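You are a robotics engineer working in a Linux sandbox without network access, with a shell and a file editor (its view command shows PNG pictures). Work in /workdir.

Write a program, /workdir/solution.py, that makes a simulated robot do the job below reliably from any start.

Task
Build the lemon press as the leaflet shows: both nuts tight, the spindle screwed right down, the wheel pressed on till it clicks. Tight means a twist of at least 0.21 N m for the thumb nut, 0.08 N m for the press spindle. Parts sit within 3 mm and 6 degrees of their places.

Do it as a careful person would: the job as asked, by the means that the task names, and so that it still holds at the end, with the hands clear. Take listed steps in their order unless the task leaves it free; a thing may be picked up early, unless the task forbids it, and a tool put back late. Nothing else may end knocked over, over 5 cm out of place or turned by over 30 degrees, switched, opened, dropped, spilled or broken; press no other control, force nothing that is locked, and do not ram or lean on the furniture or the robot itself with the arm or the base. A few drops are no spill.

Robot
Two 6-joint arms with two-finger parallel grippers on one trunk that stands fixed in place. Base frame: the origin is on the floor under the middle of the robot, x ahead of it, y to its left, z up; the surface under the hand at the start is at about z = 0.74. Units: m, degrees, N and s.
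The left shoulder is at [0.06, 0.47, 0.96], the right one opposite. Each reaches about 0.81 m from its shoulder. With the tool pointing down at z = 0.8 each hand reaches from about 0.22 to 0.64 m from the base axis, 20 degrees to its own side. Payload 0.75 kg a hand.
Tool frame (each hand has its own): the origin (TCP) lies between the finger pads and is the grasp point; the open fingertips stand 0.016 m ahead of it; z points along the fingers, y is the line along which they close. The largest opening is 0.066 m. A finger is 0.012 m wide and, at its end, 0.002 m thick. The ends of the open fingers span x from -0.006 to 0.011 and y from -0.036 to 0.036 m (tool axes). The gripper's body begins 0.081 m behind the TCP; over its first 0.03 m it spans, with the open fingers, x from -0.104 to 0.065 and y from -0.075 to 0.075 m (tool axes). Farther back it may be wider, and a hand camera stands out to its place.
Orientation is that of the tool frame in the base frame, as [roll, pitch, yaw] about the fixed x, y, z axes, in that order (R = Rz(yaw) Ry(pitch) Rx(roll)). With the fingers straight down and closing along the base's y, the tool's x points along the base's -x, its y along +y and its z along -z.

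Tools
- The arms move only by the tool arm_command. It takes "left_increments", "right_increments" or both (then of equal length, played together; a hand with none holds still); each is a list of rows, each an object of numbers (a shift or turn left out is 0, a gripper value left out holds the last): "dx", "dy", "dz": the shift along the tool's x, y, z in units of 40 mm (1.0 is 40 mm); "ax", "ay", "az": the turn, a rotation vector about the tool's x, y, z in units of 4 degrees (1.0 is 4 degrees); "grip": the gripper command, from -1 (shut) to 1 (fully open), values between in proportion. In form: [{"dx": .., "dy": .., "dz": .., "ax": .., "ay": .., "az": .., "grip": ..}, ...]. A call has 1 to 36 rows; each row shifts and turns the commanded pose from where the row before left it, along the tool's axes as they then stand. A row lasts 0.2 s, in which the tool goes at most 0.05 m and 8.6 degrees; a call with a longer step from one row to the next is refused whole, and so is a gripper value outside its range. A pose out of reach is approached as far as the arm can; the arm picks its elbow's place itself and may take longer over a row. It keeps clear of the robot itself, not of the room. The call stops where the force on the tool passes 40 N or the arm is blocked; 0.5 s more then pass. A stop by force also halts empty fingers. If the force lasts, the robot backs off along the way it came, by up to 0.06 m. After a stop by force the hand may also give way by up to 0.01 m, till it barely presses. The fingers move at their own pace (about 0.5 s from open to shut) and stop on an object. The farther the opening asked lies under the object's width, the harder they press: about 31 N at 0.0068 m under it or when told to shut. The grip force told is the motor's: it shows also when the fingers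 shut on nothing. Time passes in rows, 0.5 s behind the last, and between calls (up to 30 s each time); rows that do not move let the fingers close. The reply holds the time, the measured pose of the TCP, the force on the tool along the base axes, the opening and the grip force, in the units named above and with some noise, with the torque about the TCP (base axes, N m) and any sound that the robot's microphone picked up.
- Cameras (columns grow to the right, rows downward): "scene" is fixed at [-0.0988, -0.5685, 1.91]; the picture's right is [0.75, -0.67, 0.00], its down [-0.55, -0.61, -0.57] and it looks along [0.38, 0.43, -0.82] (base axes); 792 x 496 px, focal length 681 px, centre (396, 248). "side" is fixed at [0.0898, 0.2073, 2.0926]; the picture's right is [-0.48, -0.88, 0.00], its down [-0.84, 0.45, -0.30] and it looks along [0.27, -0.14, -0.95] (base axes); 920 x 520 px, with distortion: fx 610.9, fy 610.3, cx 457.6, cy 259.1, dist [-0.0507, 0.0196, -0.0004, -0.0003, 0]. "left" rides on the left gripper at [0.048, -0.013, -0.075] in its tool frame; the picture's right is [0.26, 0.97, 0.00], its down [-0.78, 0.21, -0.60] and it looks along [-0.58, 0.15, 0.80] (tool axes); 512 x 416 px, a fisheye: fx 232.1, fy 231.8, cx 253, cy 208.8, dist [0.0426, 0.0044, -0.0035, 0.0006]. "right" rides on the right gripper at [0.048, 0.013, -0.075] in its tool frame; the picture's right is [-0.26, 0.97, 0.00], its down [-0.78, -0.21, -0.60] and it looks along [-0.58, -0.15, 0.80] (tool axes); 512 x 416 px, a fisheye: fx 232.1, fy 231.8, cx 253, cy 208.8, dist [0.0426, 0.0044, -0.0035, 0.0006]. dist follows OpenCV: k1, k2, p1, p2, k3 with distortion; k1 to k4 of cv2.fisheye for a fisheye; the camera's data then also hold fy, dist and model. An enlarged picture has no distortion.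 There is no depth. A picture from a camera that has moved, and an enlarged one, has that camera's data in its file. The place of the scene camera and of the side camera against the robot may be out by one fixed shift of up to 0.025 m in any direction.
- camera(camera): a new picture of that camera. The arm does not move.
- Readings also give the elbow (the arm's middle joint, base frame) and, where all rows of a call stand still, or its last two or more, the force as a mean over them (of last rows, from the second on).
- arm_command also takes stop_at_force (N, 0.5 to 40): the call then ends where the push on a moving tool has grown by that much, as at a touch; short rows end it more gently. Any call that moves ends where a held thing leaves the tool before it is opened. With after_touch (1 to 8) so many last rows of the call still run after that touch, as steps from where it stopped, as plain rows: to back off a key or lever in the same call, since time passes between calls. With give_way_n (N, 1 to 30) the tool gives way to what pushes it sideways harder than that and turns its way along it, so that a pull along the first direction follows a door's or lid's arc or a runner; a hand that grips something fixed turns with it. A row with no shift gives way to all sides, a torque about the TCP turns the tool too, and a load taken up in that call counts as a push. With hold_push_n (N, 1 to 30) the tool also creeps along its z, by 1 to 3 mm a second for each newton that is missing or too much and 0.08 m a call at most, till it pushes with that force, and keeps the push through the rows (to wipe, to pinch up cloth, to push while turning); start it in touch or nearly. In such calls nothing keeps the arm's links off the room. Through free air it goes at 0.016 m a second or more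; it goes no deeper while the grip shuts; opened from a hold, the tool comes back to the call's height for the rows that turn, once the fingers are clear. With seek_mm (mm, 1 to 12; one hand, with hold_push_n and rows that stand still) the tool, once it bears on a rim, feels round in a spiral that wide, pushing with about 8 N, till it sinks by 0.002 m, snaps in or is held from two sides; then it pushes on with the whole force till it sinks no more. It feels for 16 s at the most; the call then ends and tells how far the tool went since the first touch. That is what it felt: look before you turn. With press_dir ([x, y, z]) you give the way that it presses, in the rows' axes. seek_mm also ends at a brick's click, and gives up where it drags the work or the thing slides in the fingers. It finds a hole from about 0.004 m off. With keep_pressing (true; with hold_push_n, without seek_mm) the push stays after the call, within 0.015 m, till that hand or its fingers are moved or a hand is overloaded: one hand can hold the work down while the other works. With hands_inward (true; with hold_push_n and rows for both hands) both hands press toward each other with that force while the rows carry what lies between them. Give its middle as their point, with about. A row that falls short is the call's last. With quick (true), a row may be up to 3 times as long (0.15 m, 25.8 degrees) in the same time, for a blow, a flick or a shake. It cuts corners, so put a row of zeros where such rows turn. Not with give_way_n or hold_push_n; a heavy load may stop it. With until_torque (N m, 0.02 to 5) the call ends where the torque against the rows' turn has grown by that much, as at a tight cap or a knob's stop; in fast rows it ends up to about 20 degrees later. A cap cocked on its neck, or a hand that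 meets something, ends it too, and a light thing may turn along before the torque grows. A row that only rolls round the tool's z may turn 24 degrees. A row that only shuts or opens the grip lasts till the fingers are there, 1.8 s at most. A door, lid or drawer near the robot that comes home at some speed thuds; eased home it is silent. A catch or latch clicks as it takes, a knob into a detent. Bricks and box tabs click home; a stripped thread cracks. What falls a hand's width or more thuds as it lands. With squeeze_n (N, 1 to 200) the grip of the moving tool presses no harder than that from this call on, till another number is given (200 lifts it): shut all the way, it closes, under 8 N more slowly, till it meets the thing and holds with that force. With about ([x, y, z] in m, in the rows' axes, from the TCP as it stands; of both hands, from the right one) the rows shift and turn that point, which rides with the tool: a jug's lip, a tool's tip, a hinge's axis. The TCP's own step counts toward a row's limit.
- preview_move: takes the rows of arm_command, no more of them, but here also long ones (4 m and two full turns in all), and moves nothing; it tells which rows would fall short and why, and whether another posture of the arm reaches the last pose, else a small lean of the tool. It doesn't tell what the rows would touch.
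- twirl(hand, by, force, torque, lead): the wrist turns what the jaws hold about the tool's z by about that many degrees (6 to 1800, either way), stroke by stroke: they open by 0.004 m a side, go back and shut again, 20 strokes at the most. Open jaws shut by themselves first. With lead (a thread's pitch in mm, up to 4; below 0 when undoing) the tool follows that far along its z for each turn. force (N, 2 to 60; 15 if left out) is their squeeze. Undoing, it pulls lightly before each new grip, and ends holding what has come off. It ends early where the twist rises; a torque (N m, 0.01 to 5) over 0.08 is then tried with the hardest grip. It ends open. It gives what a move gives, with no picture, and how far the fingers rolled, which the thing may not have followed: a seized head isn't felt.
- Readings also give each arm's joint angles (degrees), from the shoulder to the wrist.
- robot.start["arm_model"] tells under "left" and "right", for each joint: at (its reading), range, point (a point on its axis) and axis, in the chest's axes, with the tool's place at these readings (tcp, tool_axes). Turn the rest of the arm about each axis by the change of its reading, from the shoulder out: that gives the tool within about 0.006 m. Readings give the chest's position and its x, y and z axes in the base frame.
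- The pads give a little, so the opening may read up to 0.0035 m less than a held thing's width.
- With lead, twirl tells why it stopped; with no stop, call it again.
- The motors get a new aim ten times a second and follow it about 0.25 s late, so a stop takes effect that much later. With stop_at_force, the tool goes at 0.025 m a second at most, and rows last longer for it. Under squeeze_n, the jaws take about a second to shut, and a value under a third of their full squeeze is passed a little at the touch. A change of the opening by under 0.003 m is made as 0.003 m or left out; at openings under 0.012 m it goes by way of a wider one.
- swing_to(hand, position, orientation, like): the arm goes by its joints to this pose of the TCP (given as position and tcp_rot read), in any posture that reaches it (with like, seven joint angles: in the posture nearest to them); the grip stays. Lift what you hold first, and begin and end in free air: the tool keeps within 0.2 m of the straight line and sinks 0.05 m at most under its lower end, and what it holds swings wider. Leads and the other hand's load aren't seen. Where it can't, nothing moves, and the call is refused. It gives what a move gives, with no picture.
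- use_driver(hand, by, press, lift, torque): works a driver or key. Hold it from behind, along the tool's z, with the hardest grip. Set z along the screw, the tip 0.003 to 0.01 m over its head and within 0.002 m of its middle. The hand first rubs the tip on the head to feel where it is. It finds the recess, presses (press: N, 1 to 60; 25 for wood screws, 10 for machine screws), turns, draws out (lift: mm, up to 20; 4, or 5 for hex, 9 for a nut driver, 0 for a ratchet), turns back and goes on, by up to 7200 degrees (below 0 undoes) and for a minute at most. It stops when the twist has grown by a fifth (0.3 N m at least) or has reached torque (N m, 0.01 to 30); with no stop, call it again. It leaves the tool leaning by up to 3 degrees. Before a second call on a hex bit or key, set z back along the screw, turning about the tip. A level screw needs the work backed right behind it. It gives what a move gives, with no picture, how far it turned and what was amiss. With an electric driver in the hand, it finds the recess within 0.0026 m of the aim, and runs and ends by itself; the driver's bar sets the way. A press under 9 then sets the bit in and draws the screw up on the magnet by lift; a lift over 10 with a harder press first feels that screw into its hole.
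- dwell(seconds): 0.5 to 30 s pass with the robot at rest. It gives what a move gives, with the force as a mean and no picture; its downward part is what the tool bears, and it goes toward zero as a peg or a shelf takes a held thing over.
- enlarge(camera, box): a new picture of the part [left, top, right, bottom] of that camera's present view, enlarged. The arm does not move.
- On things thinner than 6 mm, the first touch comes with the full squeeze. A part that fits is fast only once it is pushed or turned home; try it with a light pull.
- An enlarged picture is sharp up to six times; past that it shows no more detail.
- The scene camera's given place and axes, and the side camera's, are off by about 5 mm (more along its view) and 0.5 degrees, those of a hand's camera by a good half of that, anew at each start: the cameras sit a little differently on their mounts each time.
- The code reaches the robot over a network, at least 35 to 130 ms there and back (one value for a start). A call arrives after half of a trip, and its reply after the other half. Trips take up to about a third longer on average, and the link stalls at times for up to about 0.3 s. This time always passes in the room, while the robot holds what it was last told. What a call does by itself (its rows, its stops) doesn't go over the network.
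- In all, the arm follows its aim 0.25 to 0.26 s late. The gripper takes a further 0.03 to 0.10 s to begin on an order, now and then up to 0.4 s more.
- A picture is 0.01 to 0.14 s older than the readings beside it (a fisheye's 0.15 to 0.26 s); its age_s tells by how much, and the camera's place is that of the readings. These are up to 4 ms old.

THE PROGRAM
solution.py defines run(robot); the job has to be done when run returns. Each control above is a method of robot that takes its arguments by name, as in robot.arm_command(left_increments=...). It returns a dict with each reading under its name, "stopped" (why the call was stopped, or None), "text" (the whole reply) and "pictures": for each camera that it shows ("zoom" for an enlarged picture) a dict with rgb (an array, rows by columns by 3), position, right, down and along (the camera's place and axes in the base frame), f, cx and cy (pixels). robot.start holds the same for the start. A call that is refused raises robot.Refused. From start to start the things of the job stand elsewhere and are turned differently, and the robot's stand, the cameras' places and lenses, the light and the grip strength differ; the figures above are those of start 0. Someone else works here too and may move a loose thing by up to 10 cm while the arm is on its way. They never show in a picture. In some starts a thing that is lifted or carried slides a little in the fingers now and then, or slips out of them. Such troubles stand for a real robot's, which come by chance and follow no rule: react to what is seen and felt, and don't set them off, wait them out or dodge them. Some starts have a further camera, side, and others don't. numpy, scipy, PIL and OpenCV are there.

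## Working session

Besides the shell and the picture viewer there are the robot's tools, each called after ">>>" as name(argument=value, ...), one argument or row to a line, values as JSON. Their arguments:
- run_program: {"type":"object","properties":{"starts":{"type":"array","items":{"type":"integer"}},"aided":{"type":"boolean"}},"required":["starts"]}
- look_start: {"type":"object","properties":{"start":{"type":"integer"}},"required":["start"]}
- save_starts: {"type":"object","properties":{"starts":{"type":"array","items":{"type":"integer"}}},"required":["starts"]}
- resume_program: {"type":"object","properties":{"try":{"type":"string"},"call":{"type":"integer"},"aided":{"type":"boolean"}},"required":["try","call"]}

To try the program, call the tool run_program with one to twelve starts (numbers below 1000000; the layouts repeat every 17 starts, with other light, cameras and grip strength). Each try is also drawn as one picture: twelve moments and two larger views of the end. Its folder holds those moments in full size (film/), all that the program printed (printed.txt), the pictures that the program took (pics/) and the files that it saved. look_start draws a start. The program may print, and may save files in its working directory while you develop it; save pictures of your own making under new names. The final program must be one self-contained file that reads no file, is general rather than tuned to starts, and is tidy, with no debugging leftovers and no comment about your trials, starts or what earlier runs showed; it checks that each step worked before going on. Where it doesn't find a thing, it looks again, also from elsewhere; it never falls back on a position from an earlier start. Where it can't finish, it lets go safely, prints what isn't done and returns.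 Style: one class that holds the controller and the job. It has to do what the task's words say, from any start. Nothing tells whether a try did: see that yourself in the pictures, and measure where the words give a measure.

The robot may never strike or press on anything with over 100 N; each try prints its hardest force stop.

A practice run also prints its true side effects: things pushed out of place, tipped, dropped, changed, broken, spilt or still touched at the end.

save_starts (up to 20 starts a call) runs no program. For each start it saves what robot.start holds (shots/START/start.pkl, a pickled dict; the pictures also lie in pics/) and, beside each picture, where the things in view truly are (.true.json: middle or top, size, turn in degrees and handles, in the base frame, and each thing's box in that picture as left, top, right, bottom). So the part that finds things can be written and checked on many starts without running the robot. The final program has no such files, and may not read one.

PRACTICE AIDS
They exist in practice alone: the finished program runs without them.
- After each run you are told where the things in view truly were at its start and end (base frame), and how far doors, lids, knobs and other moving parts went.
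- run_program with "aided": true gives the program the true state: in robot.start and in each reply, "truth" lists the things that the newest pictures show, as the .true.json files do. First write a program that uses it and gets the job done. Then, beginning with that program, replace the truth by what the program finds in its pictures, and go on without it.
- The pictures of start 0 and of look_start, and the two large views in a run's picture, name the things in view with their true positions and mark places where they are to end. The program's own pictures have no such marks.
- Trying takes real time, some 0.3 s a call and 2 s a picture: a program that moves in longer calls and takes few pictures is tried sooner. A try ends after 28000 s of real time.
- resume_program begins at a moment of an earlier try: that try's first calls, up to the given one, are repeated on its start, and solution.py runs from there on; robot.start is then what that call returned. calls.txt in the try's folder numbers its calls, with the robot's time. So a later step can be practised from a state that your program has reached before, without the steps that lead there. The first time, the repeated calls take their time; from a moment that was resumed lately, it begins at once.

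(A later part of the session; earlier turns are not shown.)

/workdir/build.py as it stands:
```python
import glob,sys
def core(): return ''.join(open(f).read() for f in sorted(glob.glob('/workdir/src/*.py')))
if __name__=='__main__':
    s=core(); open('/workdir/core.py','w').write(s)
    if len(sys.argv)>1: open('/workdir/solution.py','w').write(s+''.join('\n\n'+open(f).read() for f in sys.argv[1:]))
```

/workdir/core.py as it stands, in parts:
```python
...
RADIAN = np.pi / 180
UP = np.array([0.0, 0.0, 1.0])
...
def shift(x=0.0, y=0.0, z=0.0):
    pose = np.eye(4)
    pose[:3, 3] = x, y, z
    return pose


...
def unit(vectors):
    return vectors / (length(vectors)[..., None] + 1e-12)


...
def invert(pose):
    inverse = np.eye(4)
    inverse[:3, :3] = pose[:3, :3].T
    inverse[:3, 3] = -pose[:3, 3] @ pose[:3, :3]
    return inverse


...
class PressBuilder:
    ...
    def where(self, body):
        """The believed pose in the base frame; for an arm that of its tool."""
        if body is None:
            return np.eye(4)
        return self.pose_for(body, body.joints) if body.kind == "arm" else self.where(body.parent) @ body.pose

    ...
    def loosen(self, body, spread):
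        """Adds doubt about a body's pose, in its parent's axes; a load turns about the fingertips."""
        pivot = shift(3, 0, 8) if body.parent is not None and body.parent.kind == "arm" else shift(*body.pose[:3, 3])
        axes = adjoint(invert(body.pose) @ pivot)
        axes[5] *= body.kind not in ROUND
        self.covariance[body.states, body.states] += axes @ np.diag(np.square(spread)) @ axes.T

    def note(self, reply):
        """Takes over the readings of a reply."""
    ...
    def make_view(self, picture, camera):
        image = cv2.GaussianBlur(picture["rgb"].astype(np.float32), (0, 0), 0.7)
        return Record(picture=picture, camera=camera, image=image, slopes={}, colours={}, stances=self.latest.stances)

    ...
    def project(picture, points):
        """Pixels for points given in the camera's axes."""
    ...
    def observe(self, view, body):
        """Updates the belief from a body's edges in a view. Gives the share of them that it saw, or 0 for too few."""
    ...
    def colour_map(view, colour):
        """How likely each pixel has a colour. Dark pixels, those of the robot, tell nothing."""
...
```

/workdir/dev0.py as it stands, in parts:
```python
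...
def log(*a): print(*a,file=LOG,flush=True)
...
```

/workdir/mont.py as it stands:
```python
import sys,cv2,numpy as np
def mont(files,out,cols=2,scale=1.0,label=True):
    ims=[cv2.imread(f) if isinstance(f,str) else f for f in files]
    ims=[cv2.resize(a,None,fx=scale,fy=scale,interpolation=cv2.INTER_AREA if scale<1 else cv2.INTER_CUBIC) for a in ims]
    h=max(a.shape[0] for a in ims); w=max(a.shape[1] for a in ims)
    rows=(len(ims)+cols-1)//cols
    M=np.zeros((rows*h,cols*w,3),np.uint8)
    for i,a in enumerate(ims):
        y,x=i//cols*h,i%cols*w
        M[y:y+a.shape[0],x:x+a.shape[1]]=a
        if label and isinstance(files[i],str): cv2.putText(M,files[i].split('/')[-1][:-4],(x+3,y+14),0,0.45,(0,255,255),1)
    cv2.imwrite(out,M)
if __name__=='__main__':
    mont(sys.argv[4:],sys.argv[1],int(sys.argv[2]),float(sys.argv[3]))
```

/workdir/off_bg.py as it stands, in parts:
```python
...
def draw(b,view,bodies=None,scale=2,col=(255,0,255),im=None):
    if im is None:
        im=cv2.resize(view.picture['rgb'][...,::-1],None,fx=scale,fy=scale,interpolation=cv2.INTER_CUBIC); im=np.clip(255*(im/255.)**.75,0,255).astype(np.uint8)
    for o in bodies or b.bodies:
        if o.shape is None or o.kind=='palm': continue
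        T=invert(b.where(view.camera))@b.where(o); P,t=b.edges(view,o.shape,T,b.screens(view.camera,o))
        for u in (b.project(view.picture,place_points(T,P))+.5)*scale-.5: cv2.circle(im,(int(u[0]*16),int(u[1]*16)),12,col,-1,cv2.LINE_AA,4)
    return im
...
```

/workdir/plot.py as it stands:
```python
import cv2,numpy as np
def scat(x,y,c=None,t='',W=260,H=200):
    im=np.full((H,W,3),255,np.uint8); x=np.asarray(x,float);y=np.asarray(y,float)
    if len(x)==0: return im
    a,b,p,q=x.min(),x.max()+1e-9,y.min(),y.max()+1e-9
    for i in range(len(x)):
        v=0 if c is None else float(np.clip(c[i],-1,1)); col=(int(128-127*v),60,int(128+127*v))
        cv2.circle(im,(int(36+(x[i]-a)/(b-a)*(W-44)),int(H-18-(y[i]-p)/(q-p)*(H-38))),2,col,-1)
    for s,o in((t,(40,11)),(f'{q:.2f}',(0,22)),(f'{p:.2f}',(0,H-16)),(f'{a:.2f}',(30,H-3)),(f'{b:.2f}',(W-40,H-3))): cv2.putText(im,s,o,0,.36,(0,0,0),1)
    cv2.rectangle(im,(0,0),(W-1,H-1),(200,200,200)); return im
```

View /workdir/v/a.png

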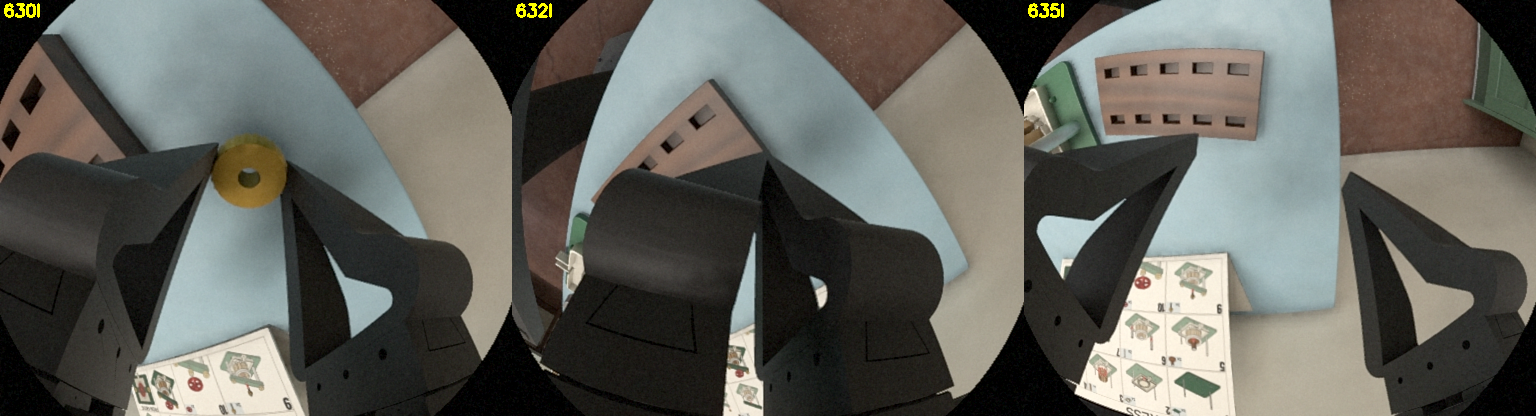

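```bash
cd /workdir; for d in runs/017_* runs/019_* runs/020_*; do n=$(grep -n "left the tool\|not in the fingers" $d/log.txt | cut -d: -f1); for k in $n; do echo "-- $d: $(sed -n "${k}p" $d/log.txt | cut -c1-70)"; sed -n "$k,+45p" $d/log.txt | grep "search \|look_round\| find \|put_down" | head -4 | cut -c1-110; done; done
```

```text
-- runs/017_start10: TROUBLE travel the arm was stopped: stopped in row 6 (left hand): the 
 [380 t540]> search ram
  [380 t540]> look_round [648.7 285.2 770. ]
  [387] find ram -> True [660.8 254.7 740.   -0.5   0.    0. ] cpu1.9
-- runs/017_start6: TROUBLE travel the arm was stopped: stopped in row 14 (right hand): th
 [631 t860]> search beam
  [631 t860]> look_round [ 428.4 -128.4  770. ]
  [638] find beam -> True [ 509.7 -175.4  740.    89.7    0.     0. ] cpu1.2
-- runs/017_start6: TROUBLE travel the arm was stopped: stopped in row 6 (right hand): the
 [925 t1290]> search spindle
  [925 t1290]> look_round [ 515.2 -422.5  770. ]
  [932] find spindle -> True [ 522.4 -448.8  753.8  -90.1   80.5    4. ] cpu0.9
-- runs/019_start23: TROUBLE travel the arm was stopped: stopped in row 6 (right hand): the
 [123 t208]> search pan
  [123 t208]> look_round [ 437.1 -250.8  770. ]
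  [130] find pan -> True [ 459.8 -243.7  740.   -76.1    0.     0. ] cpu3.3
-- runs/019_start23: TROUBLE travel the arm was stopped: stopped in row 4 (left hand): the 
 [597 t875]> search nut
  [597 t875]> look_round [468.  332.8 770. ]
  [604] find nut -> True [522.1 324.  740.   30.    0.    0. ] cpu0.8
-- runs/019_start27:  TROUBLE pick the arm was stopped: stopped in row 6 (right hand): the 
 [118 t206]> search pan
  [118 t206]> look_round [238.3   6.5 770. ]
  [126] find pan -> False [    0.     0. -5000.     0.     0.     0.] cpu2.8
  [155] find pan -> True [ 356.8 -280.   740.    -9.2    0.     0. ] cpu11.5
-- runs/019_start31: TROUBLE travel the arm was stopped: stopped in row 5 (right hand): the
 [122 t213]> search pan
  [122 t213]> look_round [ 373.3 -172.7  770. ]
  [129] find pan -> True [ 385.1 -164.6  740.   -95.4    0.     0. ] cpu3.1
-- runs/020_start32: TROUBLE travel the arm was stopped: stopped in row 6 (left hand): the 
 [632 t896]> search nut
  [632 t896]> look_round [372.4 336.4 770. ]
  [639] find nut -> False [    0.     0. -5000.     0.     0.     0.] cpu0.8
  [669] find nut -> False [    0.     0. -5000.     0.     0.     0.] cpu3.8
```

```bash
cd /workdir; sed -n '/===== fit_wheel/,$p' runs/020_start29/log.txt | grep -v "plan wheel -> None" | grep "lower\|settle\|confirm wheel\|TROUBLE\|plan\|line_up\|confirm spindle\|push" | cut -c1-130 | head -90
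```

```text
[910] plan wheel -> <right cost 0.77 tilt 15/15 carry>  
  [915] confirm wheel -> True [-0.3 -2.  -0.5 -0.1  0.   0. ] [0.78, [0.86, 0.83, 0.44]] 
  [917] confirm wheel -> True [ 0.1  0.   0.   0.  -0.  -0. ] [0.75, [0.79, 0.79, 0.41], 0.74] 
  [918] settle R -> None miss [-1.8 -0.9 -1.6] n1 
  [920] settle R -> None miss [0.9 0.5 0.5] n1 
 [923] confirm wheel -> True [-0.3  0.2  0.1  0.5 -0.6 -0. ] [0.71, [0.64, 0.75, 0.47], 0.7, 0.7, 0.7] 
[923] plan wheel -> <right cost 0.34 tilt 15/15 carry>  
[925] confirm wheel -> True [-0.2 -0.   0.  -0.  -0.  -0. ] [0.79, [0.67, 0.65, 0.26]] 
[925] confirm spindle -> False [0. 0. 0. 0. 0. 0.] [0.0] 
 [925 t1333]> line_up R . [  0.   0.  14. 105.   0.   0.] (0,0)
  [927] confirm wheel -> True [-0.1  0.  -0.  -0.  -0.1 -0. ] [0.75, [0.65, 0.69, 0.24], 0.76, 0.76, 0.74] 
  [927] confirm spindle -> False [0. 0. 0. 0. 0. 0.] [0.55] 
  [929] settle R -> None miss [ 0.  -0.4 -1.1] n2 
 [930] lower R -> 1.33 miss [-0.7  0.9  1.3] n1 
 [931] confirm wheel -> True [  0.2  -0.1   0.5 -12.1   1.8  -0.1] [0.42, 0.52, 0.78, [0.7, 0.69, 0.21]] cpu0.7
 [931 t1339]> line_up R . [  0.   0.  14. 105.   0.   0.] (0,0)
  [933] confirm wheel -> True [ 0.1 -0.   0.2 -0.  -0.1 -0. ] [0.75, [0.7, 0.75, 0.26]] 
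  [933] confirm spindle -> False [0. 0. 0. 0. 0. 0.] [0.64, [0.67, 0.26, 0.14]] 
  [934] settle R -> None miss [-0.1 -0.6  0.2] n1 
 [936] lower R -> 6.49 miss [0.1 1.8 6.5] n2 
 [936 t1345]> line_up R . [  0.   0.  14. 105.   0.   0.] (1.20,0)
  [938] confirm wheel -> True [  0.2  -0.7  -0.9 -13.   -0.9  -0. ] [0.45, 0.55, [0.65, 0.63, 0.14], 0.77, [0.72, 0.67, 0.31]] cpu
  [938] confirm spindle -> False [0. 0. 0. 0. 0. 0.] [0.0] 
  [940] confirm wheel -> True [ 0.  -0.   0.2  0.   0.2 -0. ] [0.74, [0.75, 0.73, 0.19], 0.72, 0.73, 0.72] cpu0.6
  [940] confirm spindle -> False [0. 0. 0. 0. 0. 0.] [0.66, [0.67, 0.37, 0.01]] 
  [944] settle R -> None miss [0.1 0.4 0.8] n4 
 TROUBLE press_on the wheel has turned in the fingers
 [946] confirm wheel -> True [ 0.  -0.1  0.1 -0.   0.1 -0. ] [0.73, [0.75, 0.74, 0.23], 0.72, 0.72, 0.73] 
 [946] plan wheel -> <right cost 1.80 tilt 41/40 carry>  
 [946] plan wheel -> <right cost 0.60 tilt 15/15 carry>  
 [946] plan wheel -> <right cost 1.80 tilt 41/40 carry>  
 [948] confirm wheel -> True [-0.1 -0.   0.1  0.1  0.3  0. ] [0.7, [0.75, 0.76, 0.41], 0.7, 0.7, 0.72] cpu0.6
  [948 t1361]> line_up R . [ 322. -188.  740.   60.    0.    0.] (0,0)
   [950] confirm wheel -> True [-0.  -0.2  0.1 -0.   0.1  0. ] [0.71, [0.73, 0.76, 0.37], 0.72, 0.59, 0.72] cpu0.6
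   [951] settle R -> None miss [-0.3  0.   0.7] n1 
  [952] lower R -> 0.85 miss [-0.6 -0.1  0.8] n1 
  [953] lower R -> 1.68 miss [2.1 1.3 1.7] n1 
   [956] confirm wheel -> True [ 2.5 -0.5  0.3 -0.1 -0.2 -0.1] [0.76, [0.95, 0.82, 0.51]] 
[956] plan wheel -> <right cost 0.60 tilt 15/15 carry>  
  [959] confirm wheel -> True [-0.1 -1.  -0.1 -0.  -0.  -0. ] [0.76, [0.88, 0.79, 0.45]] 
  [961] confirm wheel -> True [-0.3 -0.5 -0.1 -0.  -0.  -0. ] [0.75, [0.79, 0.76, 0.41], 0.74] 
  [961] settle R -> None miss [1.  1.  3.2] n0 
  [965] settle R -> None miss [-0.5  0.6 -0.5] n3 
 [968] confirm wheel -> True [ 0.5  0.8  0.1 -0.1 -0.2 -0. ] [0.61, [0.66, 0.75, 0.43], 0.67, 0.65, 0.66] 
[968] plan wheel -> <right cost 0.30 tilt 15/15 carry>  
[970] confirm wheel -> True [-0.3 -0.1  0.1  0.1 -0.1 -0. ] [0.71, [0.68, 0.7, 0.25], 0.74, 0.75, 0.75] 
[970] confirm spindle -> True [-0.1 -0.1  0.2  0.  -0.   0. ] [0.57, [0.74, 0.57, 0.0]] 
 [970 t1389]> line_up R . [  0.   0.  14. 150.   0.   0.] (-0.60,1)
  [972] confirm wheel -> True [-0.1  0.  -0.1 -0.1 -0.2 -0. ] [0.75, [0.65, 0.67, 0.22], 0.75, 0.75, 0.75] 
  [972] confirm spindle -> False [0. 0. 0. 0. 0. 0.] [0.49] 
  [976] settle R -> None miss [ 0.4 -0.5 -2.4] n4 
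 [978] lower R -> 5.50 miss [-0.4  1.6  5.5] n2 
 [978 t1399]> line_up R . [  0.   0.  14. 150.   0.   0.] (-0.60,-1)
  [980] confirm wheel -> True [ -0.1  -0.3   0.5 -12.5  12.9   0. ] [0.48, 0.5, 0.47, 0.75, [0.67, 0.64, 0.24]] 
  [980] confirm spindle -> False [0. 0. 0. 0. 0. 0.] [0.44] 
  [982] confirm wheel -> True [ 0.   0.  -0.  -0.   0.3 -0. ] [0.74, [0.73, 0.71, 0.31], 0.78, 0.78, 0.78] 
  [982] confirm spindle -> False [0. 0. 0. 0. 0. 0.] [0.61, [0.67, 0.37, 0.11]] 
  [983] settle R -> None miss [-0.1 -0.4  0.2] n1 
 [985] lower R -> 5.90 miss [0.6 0.2 5.9] n2 
 [985 t1407]> line_up R . [  0.   0.  14. 150.   0.   0.] (-2,0)
  [987] confirm wheel -> True [-0.2 -0.1 -0.1 -5.   5.2 -0. ] [0.56, [0.67, 0.66, 0.19], 0.74, [0.69, 0.67, 0.29], 0.74, 0.74] cpu
  [987] confirm spindle -> False [0. 0. 0. 0. 0. 0.] [0.75, [0.71, 0.3, 0.11]] 
  [989] confirm wheel -> True [-0.  -0.1  0.2  0.1  0.  -0. ] [0.76, [0.71, 0.71, 0.27]] 
  [989] confirm spindle -> False [0. 0. 0. 0. 0. 0.] [0.67, [0.62, 0.29, 0.13]] 
  [990] settle R -> None miss [ 0.5 -0.4  0.2] n1 
 TROUBLE press_on the wheel has turned in the fingers
 [992] confirm wheel -> True [-0.  -0.  -0.1 -0.1  0.1  0. ] [0.7, [0.71, 0.72, 0.31], 0.69, 0.69, 0.69] 
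 [992] plan wheel -> <right cost 1.83 tilt 41/40 carry>  
 [992] plan wheel -> <right cost 0.60 tilt 15/15 carry>  
 [992] plan wheel -> <right cost 1.83 tilt 41/40 carry>  
 [994] confirm wheel -> True [ 0.1 -0.2 -3.7 -0.2 -0.3 -0. ] [0.48, 0.72, [0.79, 0.75, 0.37], 0.73, 0.74] 
  [994 t1418]> line_up R . [ 322. -188.  740.  105.    0.    0.] (0,0)
   [996] confirm wheel -> True [-0.2 -0.2  0.  -0.   0.1 -0. ] [0.7, [0.8, 0.74, 0.37], 0.7, 0.7, 0.71] 
   [999] settle R -> None miss [-0.2  0.3 -0.8] n3 
  [1000] lower R -> 0.84 miss [1.4 0.3 0.8] n1 
  [1001] lower R -> 1.85 miss [1.3 0.3 1.8] n1 
   [1004] confirm wheel -> True [ 0.6 -1.1 -0.7 -0.1  0.1 -0. ] [0.77, [0.95, 0.8, 0.54]] 
[1004] plan wheel -> <right cost 0.60 tilt 15/15 carry>  
  [1007] confirm wheel -> True [-0.7  0.1 -0.4  0.   0.   0. ] [0.72, [0.86, 0.83, 0.44], 0.77] 
  [1009] confirm wheel -> True [-0.3 -0.1 -0.3  0.   0.  -0. ] [0.72, [0.8, 0.8, 0.38], 0.73] 
  [1009] settle R -> None miss [ 1.2 -0.3  3.5] n0 
  [1012] settle R -> None miss [ 0.2  0.1 -0.6] n2 
 [1015] confirm wheel -> True [-0.6  0.2 -0.1 -0.3 -1.2 -0. ] [0.71, [0.6, 0.75, 0.45], 0.7, 0.7, 0.7] 
[1015] plan wheel -> <right cost 0.27 tilt 15/14 carry>  
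[1017] confirm wheel -> True [-0.1  0.1 -0.   0.1 -0.2 -0. ] [0.75, [0.65, 0.69, 0.25], 0.76, 0.75, 0.74] 
[1017] confirm spindle -> False [0. 0. 0. 0. 0. 0.] [0.56, [0.85, 0.39, 0.0]] 
 [1017 t1448]> line_up R . [   0.    0.   14. -165.    0.    0.] (1,1.70)
  [1019] confirm wheel -> True [ 0.   0.   0.   0.1 -0.  -0. ] [0.71, [0.65, 0.68, 0.24], 0.7, 0.7, 0.72] 
  [1019] confirm spindle -> False [0. 0. 0. 0. 0. 0.] [0.6, [0.83, 0.41, 0.0]] 
  [1023] settle R -> None miss [-0.2  0.4 -1.8] n4 
```

```bash
cd /workdir; export OMP_NUM_THREADS=1; sed -n '/===== fit_wheel/,$p' runs/020_start29/log.txt | grep -v "plan wheel -> None" | grep "lower\|settle\|TROUBLE\|line_up\|push" | cut -c1-100 | tail -n +38 | head -40; for s in 41 47 44 45 40 38 42; do echo "-- $s"; sed -n '/===== fit_wheel/,$p' runs/020_start$s/log.txt | sed -n '/press_on/,$p' | grep "lower\|confirm wheel\|settle" | cut -c1-90 | head -7; done; python3 show.py 020_start29 927 931 972 -c 130,60,400,310 -s 2 -n 3; cp v/a.png v/b.png; python3 show.py 020_start29 927 931 972 -c 130,60,400,310 -s 2 -n 3 -o; python3 mont.py v/c.png 1 1 v/b.png v/a.png
```

```text
 [1035] lower R -> 6.19 miss [-1.2  0.8  6.2] n2 
 [1035 t1468]> line_up R . [   0.    0.   14. -165.    0.    0.] (0,0)
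  [1041] settle R -> None miss [ 1.1  1.  -0.3] n4 
 [1043] lower R -> 7.96 miss [0.9 0.3 8. ] n2 
 [1043 t1477]> line_up R . [   0.    0.   14. -165.    0.    0.] (0,0)
  [1048] settle R -> None miss [-0.1  0.3  1.6] n1 
 [1050] lower R -> 8.58 miss [-1.1  3.1  8.6] n2 
 [1050 t1484]> line_up R . [   0.    0.   14. -165.    0.    0.] (1.20,0)
  [1057] settle R -> None miss [ 0.1 -0.2  0.4] n3 
 TROUBLE press_on the wheel has turned in the fingers
  [1061 t1498]> line_up R . [ 322. -176.  740.  150.    0.    0.] (0,0)
   [1066] settle R -> None miss [ 0.2  0.2 -1.2] n3 
  [1067] lower R -> 1.60 miss [1.6 0.1 1.6] n1 
  [1069] lower R -> 0.89 miss [1.2 1.1 0.9] n2 
  [1077] settle R -> None miss [-1.1  0.7  1.4] n0 
  [1081] settle R -> None miss [-0.   0.2  0.5] n3 
 [1086 t1532]> line_up R . [   0.    0.   14. -105.    0.    0.] (-0.60,1)
  [1092] settle R -> None miss [-1.1 -0.3  0.7] n4 
 [1094] lower R -> 5.07 miss [1.5 0.2 5.1] n2 
 [1094 t1542]> line_up R . [   0.    0.   14. -105.    0.    0.] (-0.60,-1)
  [1100] settle R -> None miss [-0.5 -0.5  1.7] n4 
 [1101] lower R -> 0.02 miss [0.4 0.8 0. ] n1 
 [1103] lower R -> 0.71 miss [-0.4 -0.1  0.7] n1 
 [1104] push R ->  F [-1.4, -3.7, 10.3] T [0.27, -0.09, 0.03] lead [0.02 0.79 0.5  0.36 0.14 0.11] t
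 [1105] push R ->  F [3.1, 5.5, 20.6] T [-0.06, 0.07, -0.03] lead [0.   1.44 0.9  0.83 0.43 0.03] tc
 [1106] push R ->  F [2.0, 3.4, 22.7] T [0.06, -0.08, 0.04] lead [0.03 1.78 1.5  0.93 0.14 0.04] tcp
 [1107] push R ->  F [4.4, 9.3, 22.8] T [-0.04, -0.04, 0.01] lead [ 0.02  2.26  1.22  1.19  0.85 -0.
 [1108] push R ->  F [0.0, -0.4, -1.9] T [-0.18, -0.17, -0.04] lead [ 0.07 -1.47 -0.31 -0.09 -0.01  
-- 41
  [887] confirm wheel -> True [ 0.  -0.  -0.1 -0.1  0.  -0. ] [0.7, [0.72, 0.67, 0.33], 0.
  [888] settle R -> None miss [-0.2  0.3  1.4] n1 
 [889] lower R -> -0.76 miss [-0.5 -0.1 -0.8] n1 
 [890] confirm wheel -> True [-0.4  0.7 -0.3  1.3  1.2 -0. ] [0.69, [0.68, 0.69, 0.3], 0.7
 [891] lower R -> 1.48 miss [-0.4 -0.8  1.5] n1 
  [898] confirm wheel -> True [-0.8  0.9  1.5 -0.4 -0.  -0. ] [0.72, [0.95, 0.71, 0.29], 0
  [898] confirm wheel -> True [-0.6  0.6  1.  -0.1 -0.1 -0. ] [0.7, [0.95, 0.7, 0.28]] 
-- 47
  [981] confirm wheel -> True [ 0.   0.1 -0.  -0.1  0.2 -0. ] [0.69, [0.68, 0.71, 0.22], 0
  [985] settle R -> None miss [-0.6 -1.5 -1.7] n4 
 [986] lower R -> 1.18 miss [-0.4  0.6  1.2] n1 
 [987] confirm wheel -> True [-0.   0.1 -0.  -0.2 -0.2 -0. ] [0.72, [0.66, 0.71, 0.19], 0.
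 [988] lower R -> 1.96 miss [-0.5  0.5  2. ] n1 
  [996] confirm wheel -> True [-0.4  0.6  0.5 -0.2 -0.1  0. ] [0.71, [0.94, 0.76, 0.37], 0
  [996] confirm wheel -> True [-0.2  0.4  0.2 -0.  -0.   0. ] [0.7, [0.94, 0.75, 0.36]] 
-- 44
  [903] confirm wheel -> True [-0.  -0.  -0.   0.1 -0.1 -0. ] [0.73, [0.65, 0.7, 0.07], 0.
  [906] settle R -> None miss [ 0.1 -0.  -2.3] n3 
 [907] lower R -> -1.29 miss [ 0.2 -0.2 -1.3] n1 
 [908] confirm wheel -> True [-0.   0.   0.   0.1 -0.1 -0. ] [0.73, [0.62, 0.71, 0.03], 0.
 [909] lower R -> 1.21 miss [0.1 0.  1.2] n1 
  [917] confirm wheel -> True [-0.2 -0.5  1.3  1.8 -0.8 -0. ] [0.74, [0.93, 0.8, 0.02], 0.
  [917] confirm wheel -> True [-0.1 -0.2  1.   0.  -0.1 -0. ] [0.7, [0.93, 0.8, 0.02]] 
-- 45
  [982] confirm wheel -> True [-0.   0.  -0.  -0.1  0.   0. ] [0.75, [0.57, 0.74, 0.38], 0
  [983] settle L -> None miss [-0.5  0.1  0.3] n1 
 [984] lower L -> 0.39 miss [-1.   1.1  0.4] n1 
 [985] confirm wheel -> True [ 0.   0.1 -0.  -0.2  0.   0. ] [0.81, [0.57, 0.72, 0.37]] 
 [986] lower L -> 0.22 miss [-0.7  1.   0.2] n1 
  [994] confirm wheel -> True [ 0.2  1.2  0.1 -0.9  0.2  0. ] [0.77, [0.87, 0.72, 0.32]] 
  [994] confirm wheel -> True [ 0.1  0.8  0.1 -0.1  0.   0. ] [0.72, [0.88, 0.72, 0.33]] 
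-- 40
  [953] confirm wheel -> True [0.  0.  0.  0.1 0.1 0. ] [0.84, [0.65, 0.72, 0.14]] 
  [954] settle R -> None miss [-0.1 -0.3 -0.8] n1 
 [956] lower R -> 6.29 miss [ 0.3 -0.5  6.3] n2 
  [958] confirm wheel -> True [-0.  -0.  -0.  -0.1 -0.  -0. ] [0.85, [0.64, 0.7, 0.13]] 
  [958] settle R -> None miss [ 0.  -0.   1.4] n0 
 [960] lower R -> 7.14 miss [0.2 0.1 7.1] n2 
  [962] confirm wheel -> True [ 0.   0.   0.1 -0.1  0.2  0. ] [0.86, [0.65, 0.74, 0.14]] 
-- 38
  [990] confirm wheel -> True [ 0.1 -0.1 -0.1  0.   0.   0. ] [0.61, [0.72, 0.72, 0.38], 0
  [994] settle R -> None miss [-1.   0.1 -1.2] n4 
 [995] lower R -> -1.11 miss [ 0.6 -0.2 -1.1] n1 
 [996] confirm wheel -> True [ 0.1 -0.1 -0.1  0.  -0.   0. ] [0.61, [0.7, 0.72, 0.35], 0.6
 [997] lower R -> 0.48 miss [0.3 0.  0.5] n1 
  [1004] confirm wheel -> True [ 0.2 -0.1  1.   0.5  0.8 -0. ] [0.7, [0.96, 0.75, 0.36], 0
  [1004] confirm wheel -> True [ 0.5 -0.3  0.1  0.   0.1 -0. ] [0.72, [0.95, 0.75, 0.32]] 
-- 42
  [955] confirm wheel -> True [ 0.1 -0.  -0.  -0.3  0.1 -0. ] [0.69, [0.73, 0.74, 0.24], 0
  [959] settle R -> None miss [-0.6 -0.5 -2.2] n4 
 [960] lower R -> -0.62 miss [-0.  -0.7 -0.6] n1 
 [961] confirm wheel -> True [ 0.1 -0.  -0.   0.   0.1 -0. ] [0.69, [0.71, 0.74, 0.26], 0.
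 [962] lower R -> 1.86 miss [0.2 0.2 1.9] n1 
  [969] confirm wheel -> True [ 0.3 -0.4  2.2  0.5  1.1 -0. ] [0.71, [0.95, 0.77, 0.38], 0
  [969] confirm wheel -> True [ 0.7 -0.5  0.7  0.   0.   0. ] [0.7, [0.95, 0.77, 0.36]] 
```

View /workdir/v/c.png

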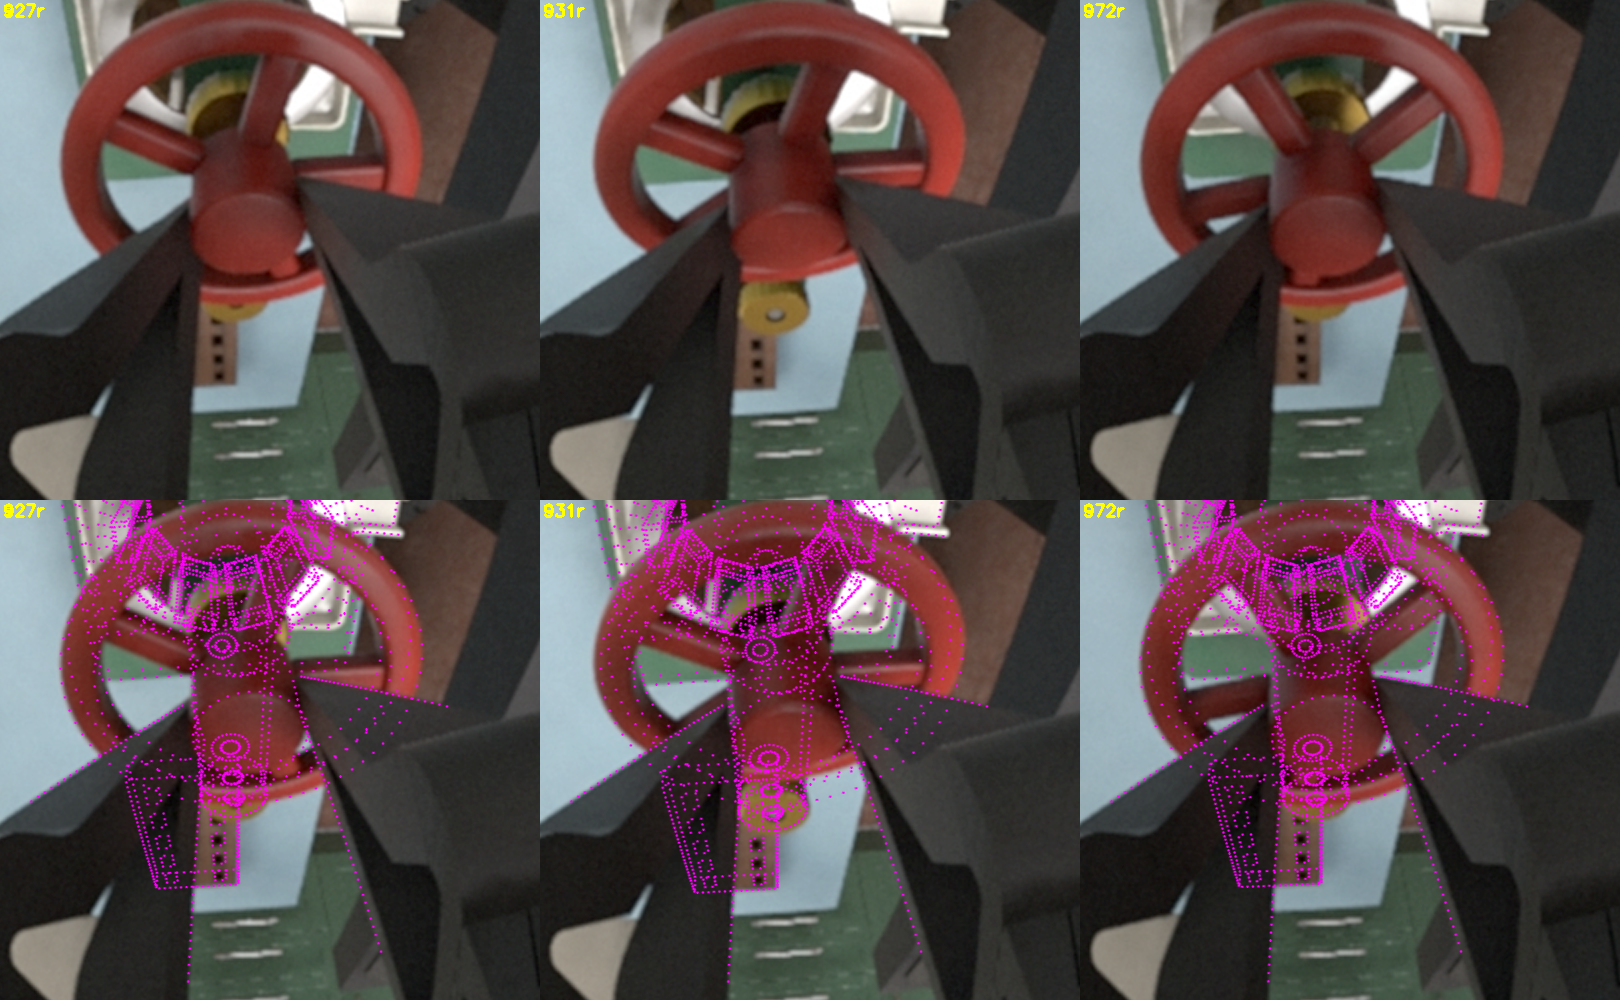

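```bash
cd /workdir; cat off.py; ls runs/020_start29/*.pkl; sed -n 1,40p dims.py | cut -c1-200
```

```text
# offline helpers on top of core
import subprocess; subprocess.run(['python3','/workdir/build.py'])
from core import *
import core,an,time,pickle
from mont import mont
from plot import scat
def rgbpic(p): return dict(p,rgb=p['bgr'][...,::-1])
def tpose(t,dz=0): return on_table(t['centre'][0]*1e3,t['centre'][1]*1e3,t['yaw'])@shift(z=dz)
def from_truth(b,truth,sd=2):
    th={}
    for t in truth: th.setdefault(t['name'],[]).append(t)
    S=FLAT*[sd,sd,1,1,1,sd/2]; W={}
    def add(k,T,parent=None,s=S): W.setdefault(k,[]).append(b.add_body(k,parent,T,s)); return W[k][-1]
    add('base',tpose(th['press base'][0])); add('pan',tpose(th['juice pan'][0])@shift(y=13))
    for n,k in(('hoop','hoop'),('press ram','ram')):
        if n in th: add(k,tpose(th[n][0]))
    if len(th.get('stave',[]))==10:
        c=np.mean([t['centre'] for t in th['stave']],0)*1e3; r=add('rack',on_table(c[0],c[1],th['stave'][0]['yaw']))
        for s in RACK_SLOTS: add('stave',s,r,[.4,.4,.1,.2,.2,1])
    if len(th.get('spacer tube',[]))==2:
        c=np.mean([t['centre'] for t in th['spacer tube']],0)*1e3; r=add('stand',on_table(c[0],c[1],th['spacer tube'][0]['yaw']))
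        for s in STAND_SLOTS: add('tube',s,r,[.4,.4,.1,.2,.2,1])
    return W
def draw(b,view,bodies=None,scale=2,col=(255,0,255),im=None):
    if im is None:
        im=cv2.resize(view.picture['rgb'][...,::-1],None,fx=scale,fy=scale,interpolation=cv2.INTER_CUBIC); im=np.clip(255*(im/255.)**.75,0,255).astype(np.uint8)
    for o in bodies or b.bodies:
        if o.shape is None or o.kind=='palm': continue
        T=invert(b.where(view.camera))@b.where(o); P,t=b.edges(view,o.shape,T,b.screens(view.camera,o))
        for u in (b.project(view.picture,place_points(T,P))+.5)*scale-.5: cv2.circle(im,(int(u[0]*16),int(u[1]*16)),12,col,-1,cv2.LINE_AA,4)
    return im
def fake(rec):
    st=dict(rec[0]); st['pictures']={k:rgbpic(p) for k,p in st['pictures'].items()}; return PressBuilder(Record(start=st))
def replay_views(run,tag='survey',n=None):
    rec=pickle.load(open(f'/workdir/runs/{run}/rec.pkl','rb')); st=dict(rec[0]); dec=lambda p:dict(p,rgb=cv2.imdecode(p['rgb'],1))
    st['pictures']={k:dec(p) for k,p in st['pictures'].items()}; b=PressBuilder(Record(start=st)); views=[]
    for d in rec[1:]:
        if d['tag']!=tag: continue
        if 'left_position' in d: b.note(d)
        for c,p in d['pictures'].items():
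            if c in BOTH: views.append(b.make_view(dec(p),b.arms[c].camera))
    return b,views[:n]
runs/020_start29/after_fit_beam_555.pkl
runs/020_start29/after_fit_hoop_444.pkl
runs/020_start29/after_fit_nuts_782.pkl
runs/020_start29/after_fit_pan_128.pkl
runs/020_start29/after_fit_ram_470.pkl
runs/020_start29/after_fit_spindle_910.pkl
runs/020_start29/after_fit_staves_419.pkl
runs/020_start29/after_fit_tubes_531.pkl
runs/020_start29/after_fit_wheel_1111.pkl
runs/020_start29/after_stand_down_1113.pkl
runs/020_start29/after_survey_32.pkl
runs/020_start29/rec.pkl
# offline: parametric edge model fit (mm units)
from an import *
from scipy.optimize import least_squares
class M:
    def __init__(s): s.P=[];s.T=[];s.g=[];s.R=[];s.S=[]
    def line(s,a,b,n,g):
        a=np.array(a,float);b=np.array(b,float);t=(np.arange(n)+.5)/n*.9+.05
        s.P.append(a+np.outer(t,b-a));s.T.append(np.tile((b-a)/np.linalg.norm(b-a),(n,1)));s.g+= [g]*n
    def circle(s,c,r,z,n,g,a0=0,a1=360):
        a=np.radians(a0+(np.arange(n)+.5)/n*(a1-a0))
        s.P.append(np.c_[c[0]+r*np.cos(a),c[1]+r*np.sin(a),a*0+z]);s.T.append(np.c_[-np.sin(a),np.cos(a),a*0]);s.g+=[g]*n
    def poly(s,pts,z,n,g):
        for i in range(len(pts)): s.line([*pts[i-1],z],[*pts[i],z],n,g)
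    def rrect(s,hx,hy,r,z,n,g,c=(0,0)):
        for sx in(1,-1):
            s.line([c[0]+sx*hx,c[1]-hy+r,z],[c[0]+sx*hx,c[1]+hy-r,z],n,g); s.line([c[0]-hx+r,c[1]+sx*hy,z],[c[0]+hx-r,c[1]+sx*hy,z],n,g)
        if r>0:
            for k,(sx,sy) in enumerate([(1,1),(-1,1),(-1,-1),(1,-1)]): s.circle((c[0]+sx*(hx-r),c[1]+sy*(hy-r)),r,z,3,g+'c',90*k,90*k+90)
    def round(s,c,r,z0,z1,n,g): s.R.append((c,r,z0,z1,n,g))
    def prism(s,pts,z0,z1,e=0.3):
        pts=np.array(pts,float); d=np.roll(pts,-1,0)-pts; n=np.c_[d[:,1],-d[:,0]]; n/=np.linalg.norm(n,axis=1)[:,None]
        n*=np.sign(((pts-pts.mean(0))*n).sum(1))[:,None]
        s.S.append((np.r_[np.c_[n,n[:,0]*0],[[0,0,1],[0,0,-1]]],np.r_[(n*pts).sum(1),z1,-z0]-e))
    def box(s,c,hx,hy,z0,z1,a=0,e=0.3): s.prism(rectpts(c,hx,hy,a),z0,z1,e)
    def cyl(s,c,r,z0,z1,e=0.2):
        a=np.arange(20)*np.pi/10; s.prism(np.c_[c[0]+r*np.cos(a),c[1]+r*np.sin(a)],z0,z1,e)
    def pts(s,eye):
        P=list(s.P);T=list(s.T);g=list(s.g)
        for c,r,z0,z1,n,gg in s.R:
            d=eye[:2]-c; a=np.arctan2(d[1],d[0]); b=np.arccos(min(1,r/np.hypot(*d))); z=z0+(np.arange(n)+.5)/n*(z1-z0)
            for sg in(1,-1):
                P.append(np.c_[z*0+c[0]+r*np.cos(a+sg*b),z*0+c[1]+r*np.sin(a+sg*b),z]);T.append(np.tile([0,0,1.],(n,1)));g+=[gg]*n
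        return np.vstack(P),np.vstack(T),np.array(g)
    def vis(s,P,eye):
        ok=np.ones(len(P),bool); D=eye-P
        for N,d in s.S:
            a=d-P@N.T; b=D@N.T; t=a/np.where(np.abs(b)<1e-9,1e-9,b)
            ok&=~(np.maximum(np.where(b<0,t,-9).max(1),0)<np.minimum(np.where(b>=0,t,9).min(1),1))
        return ok
def rectpts(c,hx,hy,a=0):
```

```bash
cd /workdir; cat > scene.py <<'E'
# passive scene: the recorded belief at a look, everything hung on the room
from off import *
import re,glob
np.set_printoptions(precision=2,suppress=True,linewidth=200)
_b={}
def load(run):
    if _b.get('run')!=run: _b.update(run=run,rec=pickle.load(open(f'/workdir/runs/{run}/rec.pkl','rb')),log=open(f'/workdir/runs/{run}/log.txt').read())
    return _b['rec'],_b['log']
def scene(run,k):
    rec,_=load(run)
    if 'b' not in _b: _b['b']=PressBuilder(Record(start=dict(rec[0]))); _b['par']=[x.parent for x in _b['b'].bodies]
    b=_b['b']; b.covariance=np.zeros_like(b.covariance)
    j=k
    while 'left_position' not in rec[j]: j-=1
    for a in b.arms.values(): a.errors=np.zeros(12); a.table_colour=None
    b.note(rec[j]); b.covariance[:]=0
    B=rec[k]['belief']; side,p=list(rec[k]['pictures'].items())[0]
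    for x,(kd,T) in zip(b.bodies,B):
        assert x.kind==kd
        if kd in('camera','palm','finger'): x.pose=invert(b.where(x.parent))@T
        elif kd!='foot': x.parent=None; x.pose=T
    first=next(r for r in rec[1:] if side in r['pictures'])['pictures'][side]
    b.colour_map(b.make_view(dict(first,rgb=cv2.imdecode(first['rgb'],1)),b.arms[side].camera),'dark')
    return b,b.make_view(dict(p,rgb=cv2.imdecode(p['rgb'],1)),b.arms[side].camera),b.arms[side]
def measure(b,v,body,spread):
    b.loosen(body,spread); s=b.observe(v,body); return s
def done_runs(): return [d.split('/')[-2] for d in sorted(glob.glob('/workdir/runs/0[12][0-9]_*/printed.txt')) if d>'/workdir/runs/019' and 'DONE' in open(d).read()]
E
cat > t44.py <<'E'
from scene import *
for run in done_runs():
    rec,L=load(run); part=L.split('===== fit_wheel')[1]
    k=int(re.findall(r'\[(\d+)\] confirm wheel',part)[-1]); b,v,arm=scene(run,k)
    cam=b.where(arm.camera); u=unit((b.where(b.wheel)[:3,3]-cam[:3,3])*[1,1,0]); A=np.array([u,np.cross(UP,u),UP])
    base0=b.where(b.base); sb=measure(b,v,b.base,[1,1,1,.3,.3,.3]); mv=b.where(b.base)@invert(base0)
    for x in (b.beam,b.wheel,b.spindle,*b.nuts): x.pose=mv@x.pose
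    w0=b.where(b.wheel); sw=measure(b,v,b.wheel,[2,2,.01,0,0,0]); 
    m0=b.where(b.beam); sm=measure(b,v,b.beam,[1,1,.01,0,0,.3])
    w1=b.where(b.wheel); sw=measure(b,v,b.wheel,[2,2,2,2,2,0]); 
    print(run,arm.side[0],f'{sb:.2f} {sw:.2f} {sm:.2f}','wheel-seat',A@(w1-w0)[:3,3],'beam',A@(b.where(b.beam)-m0)[:3,3],'free',A@(b.where(b.wheel)-w0)[:3,3],A@b.where(b.wheel)[:3,2]/RADIAN*[1,1,0],'sp',A@(w0-b.where(b.base))[:3,3])
E
export OMP_NUM_THREADS=1; python3 t44.py
```

```text
019_start17 r 0.67 0.73 0.79 wheel-seat [ 0.89 -1.25  0.  ] beam [ 1.42 -0.43 -0.  ] free [ 0.09 -1.18  0.58] [-0.63  0.07  0.  ] sp [ -0.08   0.05 154.71]
019_start18 r 0.66 0.70 0.84 wheel-seat [-0.71 -0.18  0.  ] beam [-0.4   0.15 -0.  ] free [-1.15 -0.11  0.4 ] [-0.36 -0.29  0.  ] sp [  0.25   0.07 154.73]
019_start19 r 1.00 0.75 0.79 wheel-seat [ 1.07 -1.19  0.  ] beam [ 0.44 -0.1  -0.  ] free [-0.16 -1.    1.71] [ 0.84 -0.45  0.  ] sp [ -0.85   0.57 153.61]
019_start20 r 0.92 0.86 0.76 wheel-seat [ 0.15 -0.05  0.  ] beam [ 0.43 -0.09 -0.  ] free [-0.32  0.31  2.25] [ 0.95 -0.71  0.  ] sp [ -0.06  -0.6  153.73]
019_start22 r 0.85 0.74 0.80 wheel-seat [ 0.17 -0.1   0.  ] beam [ 0.42  0.15 -0.  ] free [-0.6  -0.12  0.96] [-0.19 -0.13  0.  ] sp [ -0.63  -0.1  154.86]
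019_start23 r 0.87 0.82 0.74 wheel-seat [-0.67 -0.02  0.  ] beam [-0. -0. -0.] free [-0.81  0.21  1.57] [-0.06 -0.68  0.  ] sp [  0.35  -0.31 155.08]
019_start26 r 0.79 0.78 0.73 wheel-seat [-0.06 -0.06  0.  ] beam [-0.41 -0.09 -0.  ] free [-1.63  0.24  1.67] [-0.09  0.19  0.  ] sp [ -0.15   0.16 154.5 ]
019_start31 r 0.88 0.74 0.79 wheel-seat [ 0.89 -0.14  0.  ] beam [-0.04  0.33 -0.  ] free [-0.25 -0.03  1.48] [ 1.02 -0.15  0.  ] sp [  0.07  -0.45 154.08]
020_start29 r 0.77 0.69 0.76 wheel-seat [0.19 0.09 0.  ] beam [ 0.3   0.18 -0.  ] free [-0.37  0.16  0.65] [-0.29 -0.32  0.  ] sp [ -0.15  -0.57 154.99]
020_start38 r 0.96 0.75 0.85 wheel-seat [ 0.89 -0.62 -0.  ] beam [0.74 0.09 0.  ] free [ 0.41 -0.57  0.85] [ 1.32 -0.31  0.  ] sp [ -0.13   0.72 154.55]
020_start40 r 0.88 0.76 0.70 wheel-seat [-0.86 -0.12  0.  ] beam [-0.03 -0.13 -0.  ] free [-1.27  0.57  1.96] [-0.45 -0.11  0.  ] sp [  0.13   0.36 154.62]
020_start41 r 0.86 0.73 0.82 wheel-seat [-0.26 -0.61  0.  ] beam [0.27 0.01 0.  ] free [-1.08 -0.62  1.56] [-0.35 -0.11  0.  ] sp [ -0.36   0.14 154.2 ]
020_start42 r 0.82 0.72 0.74 wheel-seat [ 1.5  -0.11  0.  ] beam [ 0.14  0.21 -0.  ] free [ 0.26 -0.11  2.02] [ 1.34 -0.19  0.  ] sp [ -0.16  -0.45 153.56]
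020_start44 r 0.86 0.75 0.72 wheel-seat [-0.19 -0.69  0.  ] beam [-0.04 -0.25 -0.  ] free [-0.13 -0.38  1.11] [-1.96 -1.31  0.  ] sp [ -0.02   0.21 154.63]
020_start45 l 0.92 0.76 0.62 wheel-seat [-0.82 -0.07  0.  ] beam [ 0.63 -0.34 -0.  ] free [-1.08 -0.07  0.02] [-0.77 -0.14  0.  ] sp [  0.08  -0.18 155.16]
020_start47 r 0.86 0.74 0.75 wheel-seat [-0.62  0.24  0.  ] beam [-0.09  0.01 -0.  ] free [-1.02  0.31  0.3 ] [-0.42  0.21  0.  ] sp [ -0.28   0.19 155.33]
```

```bash
cd /workdir; cat > t45.py <<'E'
from scene import *
ims=[]
for run in ['019_start20','020_start40','019_start23']:
    rec,L=load(run); part=L.split('===== fit_wheel')[1]
    ks=list(dict.fromkeys(map(int,re.findall(r'\[(\d+)\] confirm wheel',part))))
    for k in (ks[0],ks[2],ks[-1]):
        b,v,arm=scene(run,k); c=b.project(v.picture,(invert(b.where(arm.camera))@b.where(b.wheel)@shift(z=10))[:3,3]).astype(int)
        im=draw(b,v,[b.wheel],scale=3,col=(0,255,0)); x,y=np.maximum(c-[100,80],0)*3
        ims.append(im[y:y+480,x:x+600])
mont(ims,'v/a.png',3,1)
E
export OMP_NUM_THREADS=1; python3 t45.py
```

```text
(no output)
```

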